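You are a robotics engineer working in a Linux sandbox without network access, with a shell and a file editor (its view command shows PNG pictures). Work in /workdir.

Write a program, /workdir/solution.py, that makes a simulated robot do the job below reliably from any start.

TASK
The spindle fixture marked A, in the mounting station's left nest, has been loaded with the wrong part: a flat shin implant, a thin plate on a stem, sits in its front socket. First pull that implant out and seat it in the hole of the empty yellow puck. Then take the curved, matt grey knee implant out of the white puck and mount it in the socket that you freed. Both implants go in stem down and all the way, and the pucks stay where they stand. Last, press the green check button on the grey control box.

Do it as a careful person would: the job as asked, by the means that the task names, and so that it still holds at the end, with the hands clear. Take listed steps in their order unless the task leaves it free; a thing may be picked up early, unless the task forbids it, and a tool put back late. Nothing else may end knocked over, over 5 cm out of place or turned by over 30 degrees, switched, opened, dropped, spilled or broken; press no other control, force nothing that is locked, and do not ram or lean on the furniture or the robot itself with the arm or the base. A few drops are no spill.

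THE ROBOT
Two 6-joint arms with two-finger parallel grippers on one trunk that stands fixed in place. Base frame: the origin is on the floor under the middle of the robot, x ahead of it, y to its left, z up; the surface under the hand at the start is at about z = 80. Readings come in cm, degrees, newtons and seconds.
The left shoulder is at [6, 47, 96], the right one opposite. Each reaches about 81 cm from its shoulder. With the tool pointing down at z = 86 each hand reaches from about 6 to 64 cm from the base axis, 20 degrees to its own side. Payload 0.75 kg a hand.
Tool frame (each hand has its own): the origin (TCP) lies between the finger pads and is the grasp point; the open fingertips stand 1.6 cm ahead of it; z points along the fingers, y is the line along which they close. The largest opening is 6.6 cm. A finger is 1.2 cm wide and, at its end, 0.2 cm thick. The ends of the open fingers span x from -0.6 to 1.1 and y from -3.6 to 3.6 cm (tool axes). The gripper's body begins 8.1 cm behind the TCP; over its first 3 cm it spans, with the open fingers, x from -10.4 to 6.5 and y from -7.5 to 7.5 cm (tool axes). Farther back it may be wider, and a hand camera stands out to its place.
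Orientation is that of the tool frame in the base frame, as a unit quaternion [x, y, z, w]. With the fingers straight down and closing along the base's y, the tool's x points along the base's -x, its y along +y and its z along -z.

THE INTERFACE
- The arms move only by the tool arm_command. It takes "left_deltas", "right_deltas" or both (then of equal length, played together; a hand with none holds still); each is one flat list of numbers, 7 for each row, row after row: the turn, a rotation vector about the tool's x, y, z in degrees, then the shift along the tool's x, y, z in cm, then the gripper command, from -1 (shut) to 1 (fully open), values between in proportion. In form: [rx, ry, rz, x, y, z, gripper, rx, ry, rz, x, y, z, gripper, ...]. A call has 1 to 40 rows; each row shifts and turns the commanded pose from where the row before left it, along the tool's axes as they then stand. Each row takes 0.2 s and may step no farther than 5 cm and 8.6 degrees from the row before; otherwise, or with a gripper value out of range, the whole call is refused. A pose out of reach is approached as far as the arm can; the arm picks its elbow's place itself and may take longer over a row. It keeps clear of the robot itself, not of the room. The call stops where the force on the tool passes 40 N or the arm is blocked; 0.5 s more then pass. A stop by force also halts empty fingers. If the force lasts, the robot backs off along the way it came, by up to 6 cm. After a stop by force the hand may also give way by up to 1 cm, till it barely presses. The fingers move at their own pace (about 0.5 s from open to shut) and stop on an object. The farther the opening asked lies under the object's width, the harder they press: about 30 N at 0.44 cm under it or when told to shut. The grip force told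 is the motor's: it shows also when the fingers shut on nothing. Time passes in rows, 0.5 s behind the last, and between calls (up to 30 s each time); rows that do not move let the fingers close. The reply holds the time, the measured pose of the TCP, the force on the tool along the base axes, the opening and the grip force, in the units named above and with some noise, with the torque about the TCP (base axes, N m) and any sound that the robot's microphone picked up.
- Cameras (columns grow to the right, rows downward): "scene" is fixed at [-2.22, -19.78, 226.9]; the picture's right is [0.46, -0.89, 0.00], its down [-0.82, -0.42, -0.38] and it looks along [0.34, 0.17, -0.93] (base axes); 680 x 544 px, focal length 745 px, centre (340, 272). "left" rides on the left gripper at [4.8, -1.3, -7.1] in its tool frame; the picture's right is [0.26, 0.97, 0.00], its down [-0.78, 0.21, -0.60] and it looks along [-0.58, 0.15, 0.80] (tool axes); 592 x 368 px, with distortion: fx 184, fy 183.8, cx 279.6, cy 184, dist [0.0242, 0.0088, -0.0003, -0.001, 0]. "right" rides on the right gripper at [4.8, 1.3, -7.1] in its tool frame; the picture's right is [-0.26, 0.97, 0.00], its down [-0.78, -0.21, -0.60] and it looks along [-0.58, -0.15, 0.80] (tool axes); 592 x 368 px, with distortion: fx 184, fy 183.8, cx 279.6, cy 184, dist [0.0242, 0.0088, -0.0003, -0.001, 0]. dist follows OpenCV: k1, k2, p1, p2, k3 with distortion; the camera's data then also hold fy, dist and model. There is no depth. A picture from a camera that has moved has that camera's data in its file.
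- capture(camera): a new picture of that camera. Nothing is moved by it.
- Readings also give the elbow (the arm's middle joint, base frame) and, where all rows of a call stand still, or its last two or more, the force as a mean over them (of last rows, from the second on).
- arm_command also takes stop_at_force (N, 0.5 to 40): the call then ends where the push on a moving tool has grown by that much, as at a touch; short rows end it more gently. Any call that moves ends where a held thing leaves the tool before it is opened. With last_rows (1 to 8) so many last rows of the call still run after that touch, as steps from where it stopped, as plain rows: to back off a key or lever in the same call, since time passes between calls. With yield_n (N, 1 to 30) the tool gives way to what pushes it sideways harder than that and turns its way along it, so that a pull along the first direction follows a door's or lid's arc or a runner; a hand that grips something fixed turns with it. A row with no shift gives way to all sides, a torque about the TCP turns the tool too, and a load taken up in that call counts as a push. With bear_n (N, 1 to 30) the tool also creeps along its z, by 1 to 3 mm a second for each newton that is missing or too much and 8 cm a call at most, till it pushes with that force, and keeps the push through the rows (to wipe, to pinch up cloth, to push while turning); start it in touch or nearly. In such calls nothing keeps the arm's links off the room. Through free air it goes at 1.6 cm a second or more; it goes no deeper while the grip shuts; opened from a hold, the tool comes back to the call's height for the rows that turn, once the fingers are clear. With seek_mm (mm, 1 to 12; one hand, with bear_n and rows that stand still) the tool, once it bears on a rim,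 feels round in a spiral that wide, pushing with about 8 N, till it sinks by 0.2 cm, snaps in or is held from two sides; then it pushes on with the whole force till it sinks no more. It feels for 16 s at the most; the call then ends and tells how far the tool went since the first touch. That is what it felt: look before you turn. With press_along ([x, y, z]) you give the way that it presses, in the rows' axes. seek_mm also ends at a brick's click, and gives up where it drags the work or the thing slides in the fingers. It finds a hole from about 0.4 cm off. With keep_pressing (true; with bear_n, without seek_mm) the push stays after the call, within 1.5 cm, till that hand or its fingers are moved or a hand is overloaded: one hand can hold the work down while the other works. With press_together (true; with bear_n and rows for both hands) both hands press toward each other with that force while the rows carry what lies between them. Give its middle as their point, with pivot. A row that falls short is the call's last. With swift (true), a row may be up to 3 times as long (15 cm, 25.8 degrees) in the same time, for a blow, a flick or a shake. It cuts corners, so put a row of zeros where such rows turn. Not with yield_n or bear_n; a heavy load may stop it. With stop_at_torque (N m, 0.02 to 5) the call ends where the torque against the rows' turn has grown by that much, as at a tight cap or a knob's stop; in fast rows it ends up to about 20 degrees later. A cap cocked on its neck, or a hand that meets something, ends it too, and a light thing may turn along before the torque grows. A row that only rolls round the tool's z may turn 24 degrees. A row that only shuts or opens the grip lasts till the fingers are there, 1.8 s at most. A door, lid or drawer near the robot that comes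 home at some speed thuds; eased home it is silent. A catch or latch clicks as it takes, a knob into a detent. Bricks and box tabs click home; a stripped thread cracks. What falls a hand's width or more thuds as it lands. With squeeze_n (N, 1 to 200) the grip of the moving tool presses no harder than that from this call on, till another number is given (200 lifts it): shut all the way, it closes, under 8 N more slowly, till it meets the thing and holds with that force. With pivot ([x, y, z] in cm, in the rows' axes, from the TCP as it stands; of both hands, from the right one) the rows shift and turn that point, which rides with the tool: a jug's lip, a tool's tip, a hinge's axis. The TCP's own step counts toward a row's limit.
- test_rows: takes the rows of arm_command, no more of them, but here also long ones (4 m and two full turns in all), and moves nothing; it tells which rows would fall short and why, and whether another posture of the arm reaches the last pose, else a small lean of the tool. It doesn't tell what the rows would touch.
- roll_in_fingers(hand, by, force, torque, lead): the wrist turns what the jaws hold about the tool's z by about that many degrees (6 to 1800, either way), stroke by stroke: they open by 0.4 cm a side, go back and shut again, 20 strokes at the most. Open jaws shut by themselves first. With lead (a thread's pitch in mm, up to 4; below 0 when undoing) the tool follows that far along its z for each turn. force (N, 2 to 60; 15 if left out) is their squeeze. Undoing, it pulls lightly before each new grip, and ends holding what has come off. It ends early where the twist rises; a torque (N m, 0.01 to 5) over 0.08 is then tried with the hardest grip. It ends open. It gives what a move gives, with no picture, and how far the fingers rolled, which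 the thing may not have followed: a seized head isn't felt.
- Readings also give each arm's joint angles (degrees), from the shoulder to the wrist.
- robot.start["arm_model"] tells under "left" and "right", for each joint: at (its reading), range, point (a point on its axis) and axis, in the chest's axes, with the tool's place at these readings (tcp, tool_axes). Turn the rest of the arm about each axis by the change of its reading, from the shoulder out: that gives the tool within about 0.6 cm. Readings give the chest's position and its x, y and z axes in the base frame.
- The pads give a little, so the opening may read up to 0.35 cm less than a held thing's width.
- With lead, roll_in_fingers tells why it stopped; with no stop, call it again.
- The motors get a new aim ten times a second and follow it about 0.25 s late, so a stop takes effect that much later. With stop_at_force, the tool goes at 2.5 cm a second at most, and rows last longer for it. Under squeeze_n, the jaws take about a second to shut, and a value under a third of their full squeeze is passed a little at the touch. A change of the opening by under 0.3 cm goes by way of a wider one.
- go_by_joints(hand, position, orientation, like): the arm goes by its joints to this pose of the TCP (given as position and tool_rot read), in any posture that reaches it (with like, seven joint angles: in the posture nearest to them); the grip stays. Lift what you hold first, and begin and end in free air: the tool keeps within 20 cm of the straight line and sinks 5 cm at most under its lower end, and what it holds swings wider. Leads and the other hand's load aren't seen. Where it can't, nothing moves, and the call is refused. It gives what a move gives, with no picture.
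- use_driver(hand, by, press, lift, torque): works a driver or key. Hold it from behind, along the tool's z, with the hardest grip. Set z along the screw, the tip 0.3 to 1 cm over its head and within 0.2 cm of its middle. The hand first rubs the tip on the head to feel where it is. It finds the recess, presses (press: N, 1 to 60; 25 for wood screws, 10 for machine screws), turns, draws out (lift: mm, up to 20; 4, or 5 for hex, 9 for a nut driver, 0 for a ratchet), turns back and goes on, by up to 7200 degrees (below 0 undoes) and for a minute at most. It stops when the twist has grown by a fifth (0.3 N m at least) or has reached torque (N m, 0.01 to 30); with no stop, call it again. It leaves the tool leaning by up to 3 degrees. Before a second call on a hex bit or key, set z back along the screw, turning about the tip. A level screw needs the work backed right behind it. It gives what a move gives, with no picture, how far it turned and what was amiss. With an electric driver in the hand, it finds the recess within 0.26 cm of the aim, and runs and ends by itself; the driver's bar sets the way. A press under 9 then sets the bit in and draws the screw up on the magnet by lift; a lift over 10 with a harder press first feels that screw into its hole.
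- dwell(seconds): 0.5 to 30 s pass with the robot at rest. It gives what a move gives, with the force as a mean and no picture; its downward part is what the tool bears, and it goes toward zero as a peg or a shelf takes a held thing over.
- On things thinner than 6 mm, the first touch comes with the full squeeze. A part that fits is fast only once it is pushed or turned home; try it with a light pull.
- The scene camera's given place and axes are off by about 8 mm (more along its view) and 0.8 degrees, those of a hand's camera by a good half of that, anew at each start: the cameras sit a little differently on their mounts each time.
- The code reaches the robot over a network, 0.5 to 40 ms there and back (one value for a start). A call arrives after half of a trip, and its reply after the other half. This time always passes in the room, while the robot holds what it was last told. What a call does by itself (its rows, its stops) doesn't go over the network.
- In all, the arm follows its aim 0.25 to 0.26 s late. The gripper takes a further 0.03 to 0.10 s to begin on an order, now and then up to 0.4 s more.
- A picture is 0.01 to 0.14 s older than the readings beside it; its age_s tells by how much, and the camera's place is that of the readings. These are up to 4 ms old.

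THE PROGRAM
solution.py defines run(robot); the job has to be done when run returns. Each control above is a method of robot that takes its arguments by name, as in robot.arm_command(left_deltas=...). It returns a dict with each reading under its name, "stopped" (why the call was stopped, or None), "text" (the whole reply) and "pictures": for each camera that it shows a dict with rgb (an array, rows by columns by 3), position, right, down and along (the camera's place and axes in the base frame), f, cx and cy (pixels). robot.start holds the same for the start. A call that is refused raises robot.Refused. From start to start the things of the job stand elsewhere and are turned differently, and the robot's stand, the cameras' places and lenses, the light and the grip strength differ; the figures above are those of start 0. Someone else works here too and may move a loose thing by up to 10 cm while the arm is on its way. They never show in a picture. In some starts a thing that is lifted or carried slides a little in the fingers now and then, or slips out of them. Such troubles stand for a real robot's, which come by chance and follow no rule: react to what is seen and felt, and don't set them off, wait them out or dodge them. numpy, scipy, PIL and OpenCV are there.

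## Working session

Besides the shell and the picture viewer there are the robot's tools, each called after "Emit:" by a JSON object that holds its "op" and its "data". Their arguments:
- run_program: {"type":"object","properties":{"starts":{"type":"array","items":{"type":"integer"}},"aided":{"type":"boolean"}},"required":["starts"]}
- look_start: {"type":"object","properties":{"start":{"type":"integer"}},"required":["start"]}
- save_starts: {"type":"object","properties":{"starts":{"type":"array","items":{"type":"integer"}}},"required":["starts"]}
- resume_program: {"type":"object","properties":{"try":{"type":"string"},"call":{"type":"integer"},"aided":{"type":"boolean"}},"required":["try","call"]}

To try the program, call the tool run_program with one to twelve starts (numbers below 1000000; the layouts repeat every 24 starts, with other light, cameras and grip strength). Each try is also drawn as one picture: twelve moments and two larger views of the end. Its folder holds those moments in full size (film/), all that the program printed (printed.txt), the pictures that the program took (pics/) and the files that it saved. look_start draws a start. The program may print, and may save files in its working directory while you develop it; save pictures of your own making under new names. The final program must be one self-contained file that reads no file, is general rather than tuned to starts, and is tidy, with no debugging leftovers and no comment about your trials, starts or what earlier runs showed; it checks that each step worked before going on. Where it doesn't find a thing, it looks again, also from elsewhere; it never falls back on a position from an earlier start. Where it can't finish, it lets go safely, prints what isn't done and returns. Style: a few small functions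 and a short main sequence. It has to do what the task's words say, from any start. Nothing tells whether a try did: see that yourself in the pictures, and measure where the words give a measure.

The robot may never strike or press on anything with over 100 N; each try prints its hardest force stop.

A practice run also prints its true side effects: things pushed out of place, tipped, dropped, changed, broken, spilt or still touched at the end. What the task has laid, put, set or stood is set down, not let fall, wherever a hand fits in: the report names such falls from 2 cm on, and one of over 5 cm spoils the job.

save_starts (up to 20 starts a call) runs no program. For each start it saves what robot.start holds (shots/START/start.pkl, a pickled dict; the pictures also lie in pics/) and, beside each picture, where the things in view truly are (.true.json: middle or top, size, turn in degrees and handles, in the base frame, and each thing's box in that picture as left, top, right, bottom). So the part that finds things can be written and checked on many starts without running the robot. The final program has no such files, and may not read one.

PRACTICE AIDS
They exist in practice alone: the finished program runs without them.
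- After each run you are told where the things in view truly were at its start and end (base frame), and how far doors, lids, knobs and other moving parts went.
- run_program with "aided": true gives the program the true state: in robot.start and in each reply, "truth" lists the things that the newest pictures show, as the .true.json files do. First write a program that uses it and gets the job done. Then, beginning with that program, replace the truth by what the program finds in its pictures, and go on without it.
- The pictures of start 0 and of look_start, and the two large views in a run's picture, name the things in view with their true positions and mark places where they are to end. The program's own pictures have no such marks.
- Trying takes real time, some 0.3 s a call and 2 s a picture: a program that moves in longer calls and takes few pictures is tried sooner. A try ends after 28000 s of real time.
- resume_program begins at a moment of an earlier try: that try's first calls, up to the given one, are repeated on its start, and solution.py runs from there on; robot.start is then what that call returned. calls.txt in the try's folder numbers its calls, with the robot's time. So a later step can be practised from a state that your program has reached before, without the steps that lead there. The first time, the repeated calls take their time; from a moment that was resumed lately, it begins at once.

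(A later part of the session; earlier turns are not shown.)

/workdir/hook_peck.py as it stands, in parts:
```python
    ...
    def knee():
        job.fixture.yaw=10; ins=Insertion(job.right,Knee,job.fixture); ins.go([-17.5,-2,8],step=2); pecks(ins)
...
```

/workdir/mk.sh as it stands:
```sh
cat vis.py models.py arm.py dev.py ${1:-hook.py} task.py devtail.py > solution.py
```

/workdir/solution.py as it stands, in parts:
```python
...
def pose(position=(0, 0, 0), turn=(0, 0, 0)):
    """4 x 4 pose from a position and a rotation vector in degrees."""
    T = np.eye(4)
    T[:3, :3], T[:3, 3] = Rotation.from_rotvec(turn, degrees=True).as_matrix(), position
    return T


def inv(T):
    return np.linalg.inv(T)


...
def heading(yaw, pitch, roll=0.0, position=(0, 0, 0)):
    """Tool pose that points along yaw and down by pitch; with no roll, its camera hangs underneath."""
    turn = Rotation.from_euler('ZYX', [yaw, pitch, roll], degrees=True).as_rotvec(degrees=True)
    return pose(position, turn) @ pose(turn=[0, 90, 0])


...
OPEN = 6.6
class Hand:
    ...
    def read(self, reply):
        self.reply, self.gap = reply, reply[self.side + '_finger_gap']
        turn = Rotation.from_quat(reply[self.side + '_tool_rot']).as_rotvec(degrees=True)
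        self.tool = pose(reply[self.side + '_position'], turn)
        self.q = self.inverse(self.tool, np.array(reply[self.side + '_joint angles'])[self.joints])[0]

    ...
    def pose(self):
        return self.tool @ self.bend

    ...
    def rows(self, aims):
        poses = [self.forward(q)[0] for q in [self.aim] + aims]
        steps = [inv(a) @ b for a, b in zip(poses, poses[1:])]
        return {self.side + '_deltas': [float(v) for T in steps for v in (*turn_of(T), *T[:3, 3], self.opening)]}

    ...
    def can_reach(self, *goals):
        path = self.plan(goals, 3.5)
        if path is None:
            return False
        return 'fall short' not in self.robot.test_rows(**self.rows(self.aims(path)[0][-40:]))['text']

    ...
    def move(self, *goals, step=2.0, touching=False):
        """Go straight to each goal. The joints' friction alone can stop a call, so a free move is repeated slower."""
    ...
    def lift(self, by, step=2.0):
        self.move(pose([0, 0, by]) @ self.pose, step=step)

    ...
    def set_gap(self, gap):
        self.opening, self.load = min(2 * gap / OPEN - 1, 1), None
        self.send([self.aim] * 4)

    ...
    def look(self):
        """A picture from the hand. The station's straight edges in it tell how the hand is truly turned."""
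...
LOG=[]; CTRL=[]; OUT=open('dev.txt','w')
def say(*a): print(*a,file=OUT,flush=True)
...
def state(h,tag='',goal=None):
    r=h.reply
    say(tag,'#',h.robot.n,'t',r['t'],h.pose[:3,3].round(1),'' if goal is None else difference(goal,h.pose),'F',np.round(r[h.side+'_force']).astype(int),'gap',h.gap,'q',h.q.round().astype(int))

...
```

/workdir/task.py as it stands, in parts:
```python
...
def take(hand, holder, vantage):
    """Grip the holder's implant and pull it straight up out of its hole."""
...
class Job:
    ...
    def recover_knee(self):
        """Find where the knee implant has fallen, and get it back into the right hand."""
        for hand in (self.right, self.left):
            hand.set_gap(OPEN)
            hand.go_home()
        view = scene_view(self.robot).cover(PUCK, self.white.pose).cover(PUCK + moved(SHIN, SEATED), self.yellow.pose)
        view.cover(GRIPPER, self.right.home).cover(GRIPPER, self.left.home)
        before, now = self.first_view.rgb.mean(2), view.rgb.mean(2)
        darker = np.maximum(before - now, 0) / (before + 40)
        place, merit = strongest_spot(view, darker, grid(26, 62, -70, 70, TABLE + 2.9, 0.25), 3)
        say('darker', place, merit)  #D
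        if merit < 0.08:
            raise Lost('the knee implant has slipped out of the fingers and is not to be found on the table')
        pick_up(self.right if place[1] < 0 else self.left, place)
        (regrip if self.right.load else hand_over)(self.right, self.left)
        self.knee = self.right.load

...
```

View /workdir/mine/a.png

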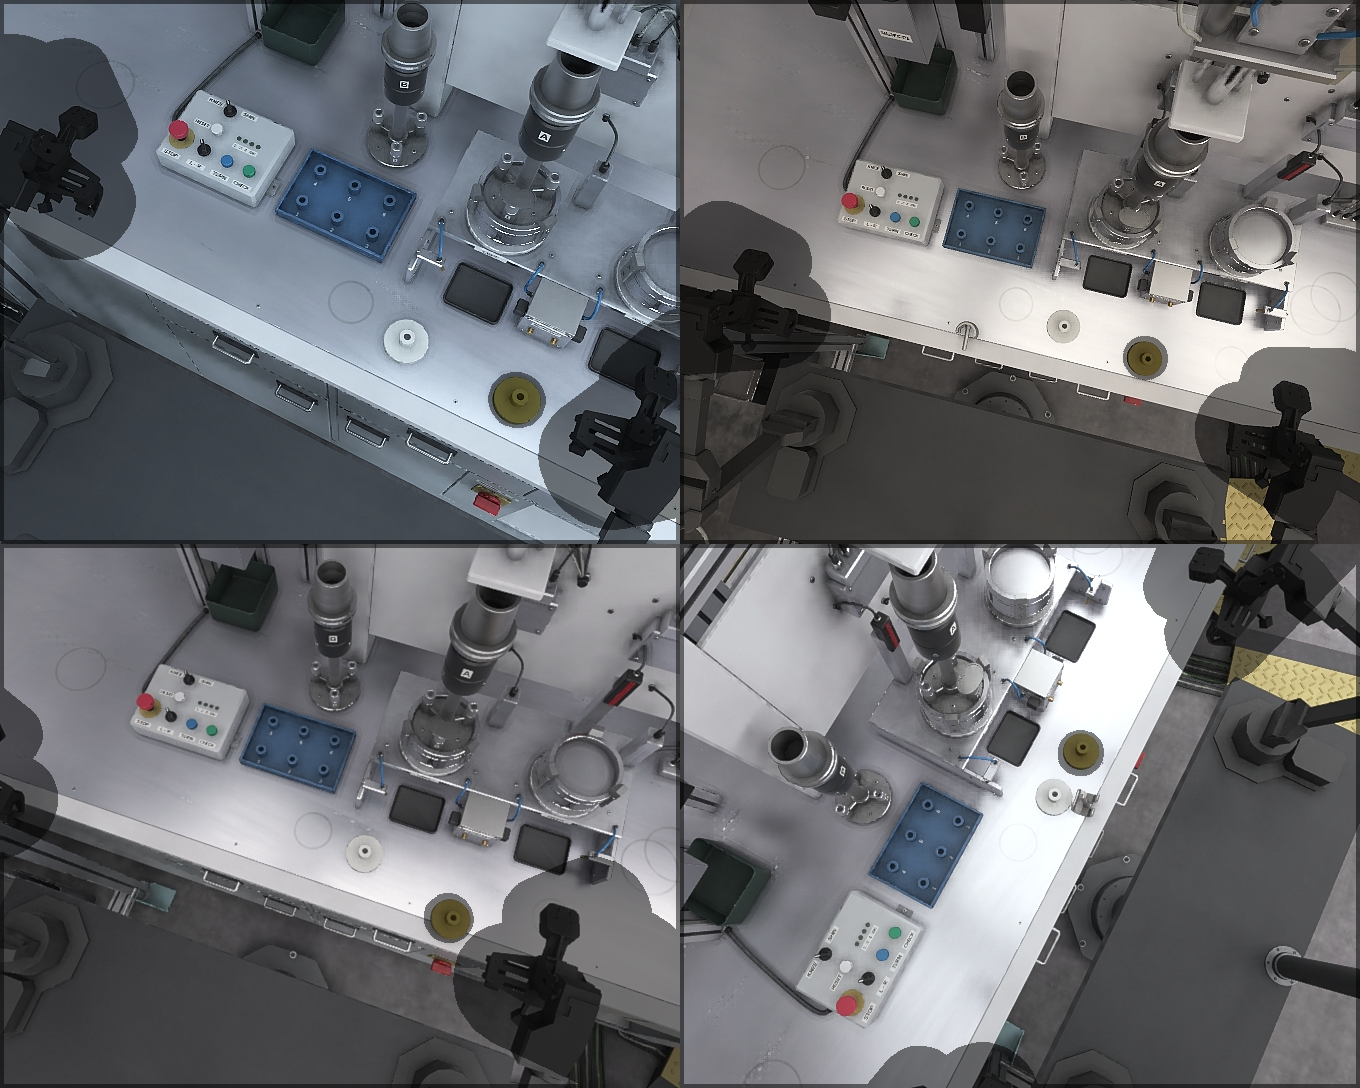

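```bash
cd /workdir; sed -i 's/if merit < 0.08:/if merit < 0.1:/' task.py; sed -i 's/^GRIPPER = .*/GRIPPER = [cylinder(10, -26, 0, -3)]/' models.py
cat > hook_rec.py <<'EOF'
def hook(job, steps):
    rng=np.random.default_rng(int(abs(job.yellow.pose[1,3])*1000))
    r=job.right
    def release():
        job.robot.arm_command(**r.rows([r.aim]*8),squeeze_n=1); r.set_gap(OPEN); job.robot.arm_command(**r.rows([r.aim]*5),squeeze_n=200)
        r.lift(max(1,100-r.pose[2,3])); say('RELEASED')
    def first():
        take(r, job.white, heading(0, 55, 0, [-6, 0, 11.5])); r.lift(rng.uniform(1,6)); release()
    def recover():
        try: job.recover_knee()
        finally:
            say('TRUTH',[x for l in LOG if l['cam']=='scene' for x in l['truth'] if 'knee' in x['name']][-1:])
        say('RECOVERED',job.knee.__name__); state(r,'recovered')
    def again():
        for _ in range(50):
            p=np.array([rng.uniform(41,50),rng.uniform(-40,18),81]); az=np.degrees(np.arctan2(p[1]+47,p[0]-6))
            g=pose(p,[0,0,az+rng.uniform(-35,25)])@pose([0,0,1],[rng.uniform(-10,10),rng.uniform(10,30),0])@inv(r.held)
            if min(np.linalg.norm((h.pose[:2,3]-g[:2,3]+k*g[:2,2])) for h in (job.white,job.yellow) for k in (0,6,12))>9 and r.can_reach(pose([0,0,12])@g,g): break
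        r.move(pose([0,0,12])@g,step=3); r.look(); r.move(g); release()
    return [('first',first,r,job.white)]+[('rec',recover,r,job.white),('again',again,r,job.white)]*2+[('rec',recover,r,job.white)]
EOF
sh mk.sh hook_rec.py; python -c "import ast;ast.parse(open('/workdir/solution.py').read())"
```

```text
(no output)
```

Emit:
{"op": "run_program", "data": {"starts": [1,5,11,12,16,7], "aided": true}}

```text
start 1: the program ran to its end; ended at 124 s after 83 calls; force stops 0; side effects: casting on the floor; picture: runs/050_start1/film.png
truly, at the start (base frame, cm): flat shin implant middle [69.4, -19.0, 105.6], turned -90.0 degrees; yellow puck socket top [40.5, -28.4, 82.0], turned -93.0 degrees; matt knee implant middle [44.0, -11.0, 85.9], turned -90.0 degrees; fixture A socket 1 top [69.5, -19.0, 103.0], turned -90.0 degrees; check button middle [61.7, 35.0, 86.8], slid to -0.0 (shut 0.0, open 0.5); carrier puck middle [40.5, -28.4, 82.3], turned -93.0 degrees; emergency stop button middle [62.7, 52.8, 88.7], slid to 0.0 (shut 0.0, open 0.9); nest selector switch middle [62.0, 46.5, 87.1], turned to -40.0 degrees (shut -40.0, open 40.0); turn button middle [61.7, 40.5, 86.8], slid to -0.0 (shut 0.0, open 0.5)
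truly, at the end (base frame, cm): flat shin implant middle [69.4, -19.0, 105.6], turned -90.0 degrees; yellow puck socket top [40.5, -28.4, 82.0], turned -93.0 degrees; fixture A socket 1 top [69.5, -19.0, 103.0], turned -90.0 degrees; check button middle [61.7, 35.0, 86.8], slid to -0.0 (shut 0.0, open 0.5); carrier puck middle [40.5, -28.4, 82.3], turned -93.0 degrees
truly, parts that move: check button slides from 0 (shut) to 5 (open) mm: -0 at the start, -0 to -0 on the way, -0 at the end; emergency stop button slides from 0 (shut) to 9 (open) mm: 0 at the start, 0 to 0 on the way, 0 at the end; nest selector switch turns from -40 (shut) to 40 (open) degrees: -40 at the start, -40 to -40 on the way, -40 at the end; turn button slides from 0 (shut) to 5 (open) mm: -0 at the start, -0 to -0 on the way, -0 at the end; middle table drawer slides from 0 (shut) to 380 (open) mm: 0 at the start, 0 to 0 on the way, 0 at the end; left turning nest turns from 0 (shut) to 360 (open) degrees: -0 at the start, -0 to -0 on the way, -0 at the end; left table drawer slides from 0 (shut) to 380 (open) mm: 0 at the start, 0 to 0 on the way, 0 at the end
Stopped: the knee implant has slipped out of the fingers and is not to be found on the table. Not done: rec; again; rec; again; rec

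start 5: the program ran to its end; ended at 268 s after 130 calls; force stops 0; side effects: casting on the floor; picture: runs/050_start5/film.png
truly, at the start (base frame, cm): flat shin implant middle [69.4, -19.0, 105.6], turned -90.0 degrees; yellow puck socket top [40.0, -29.8, 82.0], turned -79.0 degrees; matt knee implant middle [44.0, -11.0, 85.9], turned -90.0 degrees; check button middle [61.7, 35.0, 86.8], slid to -0.0 (shut 0.0, open 0.5); carrier puck middle [40.0, -29.8, 82.3], turned -79.0 degrees; emergency stop button middle [62.7, 52.8, 88.7], slid to 0.0 (shut 0.0, open 0.9); nest selector switch middle [62.0, 46.5, 87.1], turned to -40.0 degrees (shut -40.0, open 40.0); turn button middle [61.7, 40.5, 86.8], slid to -0.0 (shut 0.0, open 0.5)
truly, at the end (base frame, cm): flat shin implant middle [69.4, -19.0, 105.6], turned -90.0 degrees; yellow puck socket top [40.0, -29.9, 82.0], turned -78.0 degrees; matt knee implant middle [-43.0, -50.9, 3.8], turned -67.0 degrees; fixture A socket 1 top [69.5, -19.0, 103.0], turned -90.0 degrees; check button middle [61.7, 35.0, 86.8], slid to -0.0 (shut 0.0, open 0.5); emergency stop button middle [62.7, 52.8, 88.7], slid to 0.0 (shut 0.0, open 0.9); nest selector switch middle [62.0, 46.5, 87.1], turned to -40.0 degrees (shut -40.0, open 40.0); turn button middle [61.7, 40.5, 86.8], slid to -0.0 (shut 0.0, open 0.5)
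truly, parts that move: check button slides from 0 (shut) to 5 (open) mm: -0 at the start, -0 to -0 on the way, -0 at the end; emergency stop button slides from 0 (shut) to 9 (open) mm: 0 at the start, 0 to 0 on the way, 0 at the end; nest selector switch turns from -40 (shut) to 40 (open) degrees: -40 at the start, -40 to -40 on the way, -40 at the end; turn button slides from 0 (shut) to 5 (open) mm: -0 at the start, -0 to -0 on the way, -0 at the end; middle table drawer slides from 0 (shut) to 380 (open) mm: 0 at the start, 0 to 0 on the way, 0 at the end; left turning nest turns from 0 (shut) to 360 (open) degrees: -0 at the start, -0 to -0 on the way, -0 at the end; left table drawer slides from 0 (shut) to 380 (open) mm: 0 at the start, 0 to 0 on the way, 0 at the end
Stopped: the knee implant has slipped out of the fingers and is not to be found on the table. Not done: rec; again; rec; again; rec

start 11: the program ran to its end; ended at 125 s after 83 calls; force stops 0; side effects: casting on the floor; picture: runs/050_start11/film.png
truly, at the start (base frame, cm): flat shin implant middle [69.4, -14.0, 105.6], turned -90.0 degrees; yellow puck socket top [41.5, -29.9, 82.0], turned 54.0 degrees; matt knee implant middle [44.0, -6.0, 85.9], turned -90.0 degrees; fixture A socket 1 top [69.5, -14.0, 103.0], turned -90.0 degrees; check button middle [61.7, 40.0, 86.8], slid to -0.0 (shut 0.0, open 0.5); carrier puck middle [41.5, -29.9, 82.3], turned 54.0 degrees; turn button middle [61.7, 45.5, 86.8], slid to -0.0 (shut 0.0, open 0.5); nest selector switch middle [62.0, 51.5, 87.1], turned to -40.0 degrees (shut -40.0, open 40.0); emergency stop button middle [62.7, 57.8, 88.7], slid to 0.0 (shut 0.0, open 0.9)
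truly, at the end (base frame, cm): flat shin implant middle [69.4, -14.0, 105.6], turned -90.0 degrees; yellow puck socket top [41.8, -30.6, 82.0], turned 54.0 degrees; fixture A socket 1 top [69.5, -14.0, 103.0], turned -90.0 degrees; check button middle [61.7, 40.0, 86.8], slid to -0.0 (shut 0.0, open 0.5); carrier puck middle [41.8, -30.6, 82.3], turned 54.0 degrees
truly, parts that move: check button slides from 0 (shut) to 5 (open) mm: -0 at the start, -0 to -0 on the way, -0 at the end; turn button slides from 0 (shut) to 5 (open) mm: -0 at the start, -0 to -0 on the way, -0 at the end; nest selector switch turns from -40 (shut) to 40 (open) degrees: -40 at the start, -40 to -40 on the way, -40 at the end; emergency stop button slides from 0 (shut) to 9 (open) mm: 0 at the start, 0 to 0 on the way, 0 at the end; middle table drawer slides from 0 (shut) to 380 (open) mm: 0 at the start, 0 to 0 on the way, -0 at the end; left turning nest turns from 0 (shut) to 360 (open) degrees: -0 at the start, -0 to -0 on the way, -0 at the end; left table drawer slides from 0 (shut) to 380 (open) mm: 0 at the start, 0 to 0 on the way, 0 at the end
Stopped: the knee implant has slipped out of the fingers and is not to be found on the table. Not done: rec; again; rec; again; rec

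start 12: the program ran to its end; ended at 295 s after 131 calls; force stops 13, the hardest at 44 N; side effects: none; picture: runs/050_start12/film.png
truly, at the start (base frame, cm): flat shin implant middle [69.3, -24.0, 105.6], turned -90.0 degrees; yellow puck socket top [42.0, -43.6, 82.0], turned 172.0 degrees; matt knee implant middle [44.0, -16.0, 85.9], turned -90.0 degrees; fixture A socket 1 top [69.5, -24.0, 103.0], turned -90.0 degrees; check button middle [61.7, 30.0, 86.8], slid to -0.0 (shut 0.0, open 0.5); emergency stop button middle [62.7, 47.8, 88.7], slid to 0.0 (shut 0.0, open 0.9); nest selector switch middle [62.0, 41.5, 87.1], turned to -40.0 degrees (shut -40.0, open 40.0); turn button middle [61.7, 35.5, 86.8], slid to -0.0 (shut 0.0, open 0.5)
truly, at the end (base frame, cm): flat shin implant middle [69.3, -24.0, 105.6], turned -90.0 degrees; yellow puck socket top [42.0, -43.6, 82.0], turned 172.0 degrees; matt knee implant middle [52.6, -39.2, 83.8], turned 101.0 degrees; check button middle [61.7, 30.0, 86.8], slid to -0.0 (shut 0.0, open 0.5); catch tray middle [63.7, -24.5, 80.7], turned -71.0 degrees; carrier puck middle [42.0, -43.6, 82.3], turned 172.0 degrees; left turning nest middle [75.0, -24.0, 95.9], turned to -0.0 degrees (shut 0.0, open 360.0); catch tray middle [60.5, -57.0, 80.7], turned -90.0 degrees; right turning nest middle [75.0, -56.0, 95.9], turned to 0.0 degrees (shut 0.0, open 360.0); carrier puck middle [44.0, -16.1, 82.3], turned -90.0 degrees; middle table drawer middle [47.0, -29.3, 66.5], slid to 0.0 (shut 0.0, open 38.0); spindle fixture middle [75.0, -24.0, 119.0], turned -90.0 degrees
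truly, parts that move: check button slides from 0 (shut) to 5 (open) mm: -0 at the start, -0 to -0 on the way, -0 at the end; emergency stop button slides from 0 (shut) to 9 (open) mm: 0 at the start, 0 to 0 on the way, 0 at the end; nest selector switch turns from -40 (shut) to 40 (open) degrees: -40 at the start, -40 to -40 on the way, -40 at the end; turn button slides from 0 (shut) to 5 (open) mm: -0 at the start, -0 to -0 on the way, -0 at the end; middle table drawer slides from 0 (shut) to 380 (open) mm: 0 at the start, 0 to 0 on the way, 0 at the end; left turning nest turns from 0 (shut) to 360 (open) degrees: -0 at the start, -0 to -0 on the way, -0 at the end; left table drawer slides from 0 (shut) to 380 (open) mm: 0 at the start, 0 to 0 on the way, 0 at the end; right turning nest turns from 0 (shut) to 360 (open) degrees: 0 at the start, 0 to 0 on the way, 0 at the end
Stopped: the right arm is blocked. Not done: rec; again; rec; again; rec

start 16: the program ran to its end; ended at 521 s after 248 calls; force stops 14, the hardest at 57 N; side effects: none; picture: runs/050_start16/film.png
truly, at the start (base frame, cm): flat shin implant middle [69.4, -19.0, 105.6], turned -90.0 degrees; yellow puck socket top [43.1, -23.4, 82.0], turned -32.0 degrees; matt knee implant middle [44.0, -11.0, 85.9], turned -90.0 degrees; check button middle [61.7, 35.0, 86.8], slid to -0.0 (shut 0.0, open 0.5); emergency stop button middle [62.7, 52.8, 88.7], slid to 0.0 (shut 0.0, open 0.9); nest selector switch middle [62.0, 46.5, 87.1], turned to -40.0 degrees (shut -40.0, open 40.0); turn button middle [61.7, 40.5, 86.8], slid to -0.0 (shut 0.0, open 0.5); carrier puck middle [43.1, -23.4, 82.3], turned -32.0 degrees
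truly, at the end (base frame, cm): flat shin implant middle [69.4, -19.0, 105.6], turned -90.0 degrees; yellow puck socket top [43.5, -25.1, 82.0], turned -35.0 degrees; matt knee implant middle [49.3, -35.5, 83.8], turned 119.0 degrees; check button middle [61.7, 35.0, 86.8], slid to -0.0 (shut 0.0, open 0.5); carrier puck middle [43.5, -25.1, 82.3], turned -35.0 degrees; catch tray middle [60.5, -20.0, 80.7], turned -90.0 degrees; catch tray middle [60.5, -52.0, 80.7], turned -90.0 degrees; left turning nest middle [75.0, -19.0, 95.9], turned to -0.0 degrees (shut 0.0, open 360.0); carrier puck middle [44.2, -10.7, 82.3], turned -91.0 degrees; middle table drawer middle [47.0, -24.3, 66.5], slid to 0.0 (shut 0.0, open 38.0); right turning nest middle [75.0, -51.0, 95.9], turned to 0.0 degrees (shut 0.0, open 360.0); spindle fixture middle [75.0, -19.0, 119.0], turned -90.0 degrees
truly, parts that move: check button slides from 0 (shut) to 5 (open) mm: -0 at the start, -0 to -0 on the way, -0 at the end; emergency stop button slides from 0 (shut) to 9 (open) mm: 0 at the start, 0 to 0 on the way, 0 at the end; nest selector switch turns from -40 (shut) to 40 (open) degrees: -40 at the start, -40 to -40 on the way, -40 at the end; turn button slides from 0 (shut) to 5 (open) mm: -0 at the start, -0 to -0 on the way, -0 at the end; middle table drawer slides from 0 (shut) to 380 (open) mm: 0 at the start, 0 to 0 on the way, 0 at the end; left turning nest turns from 0 (shut) to 360 (open) degrees: -0 at the start, -0 to -0 on the way, -0 at the end; left table drawer slides from 0 (shut) to 380 (open) mm: 0 at the start, 0 to 0 on the way, 0 at the end; right turning nest turns from 0 (shut) to 360 (open) degrees: 0 at the start, 0 to 0 on the way, 0 at the end
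Stopped: the right arm is blocked. Not done: rec; again; rec

start 7: the program ran to its end; ended at 338 s after 145 calls; force stops 3, the hardest at 54 N; side effects: none; picture: runs/050_start7/film.png
truly, at the start (base frame, cm): flat shin implant middle [69.4, -19.0, 105.6], turned -90.0 degrees; yellow puck socket top [34.9, -28.9, 82.0], turned 142.0 degrees; matt knee implant middle [44.0, -11.0, 85.9], turned -90.0 degrees; check button middle [61.7, 35.0, 86.8], slid to -0.0 (shut 0.0, open 0.5); carrier puck middle [34.9, -28.9, 82.3], turned 142.0 degrees; emergency stop button middle [62.7, 52.8, 88.7], slid to 0.0 (shut 0.0, open 0.9); nest selector switch middle [62.0, 46.5, 87.1], turned to -40.0 degrees (shut -40.0, open 40.0); turn button middle [61.7, 40.5, 86.8], slid to -0.0 (shut 0.0, open 0.5)
truly, at the end (base frame, cm): flat shin implant middle [69.4, -19.0, 105.6], turned -90.0 degrees; yellow puck socket top [34.9, -28.9, 82.0], turned 142.0 degrees; matt knee implant middle [49.5, 25.8, 83.0], turned -115.0 degrees; check button middle [61.7, 35.0, 86.8], slid to -0.0 (shut 0.0, open 0.5); turn button middle [61.7, 40.5, 86.8], slid to -0.0 (shut 0.0, open 0.5); nest selector switch middle [62.0, 46.5, 87.1], turned to -40.0 degrees (shut -40.0, open 40.0); socket tray middle [66.5, 14.0, 81.7], turned -90.0 degrees; reset button middle [67.7, 46.5, 86.8], slid to -0.0 (shut 0.0, open 0.5); left table drawer middle [47.0, 22.2, 66.5], slid to 0.0 (shut 0.0, open 38.0); emergency stop button middle [62.7, 52.8, 88.7], slid to 0.0 (shut 0.0, open 0.9); part type switch middle [73.3, 46.5, 87.1], turned to -40.0 degrees (shut -40.0, open 40.0); carrier puck middle [34.9, -28.9, 82.3], turned 142.0 degrees; spindle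 fixture middle [86.5, 11.0, 101.0], turned -70.0 degrees; carrier puck middle [44.0, -11.5, 82.3], turned -89.0 degrees
truly, parts that move: check button slides from 0 (shut) to 5 (open) mm: -0 at the start, -0 to -0 on the way, -0 at the end; emergency stop button slides from 0 (shut) to 9 (open) mm: 0 at the start, 0 to 0 on the way, 0 at the end; nest selector switch turns from -40 (shut) to 40 (open) degrees: -40 at the start, -40 to -40 on the way, -40 at the end; turn button slides from 0 (shut) to 5 (open) mm: -0 at the start, -0 to -0 on the way, -0 at the end; middle table drawer slides from 0 (shut) to 380 (open) mm: 0 at the start, 0 to 0 on the way, 0 at the end; left turning nest turns from 0 (shut) to 360 (open) degrees: -0 at the start, -0 to -0 on the way, -0 at the end; left table drawer slides from 0 (shut) to 380 (open) mm: 0 at the start, 0 to 0 on the way, 0 at the end; reset button slides from 0 (shut) to 5 (open) mm: -0 at the start, -0 to -0 on the way, -0 at the end
Stopped: the left arm is blocked. Not done: rec; again; rec; again; rec
```

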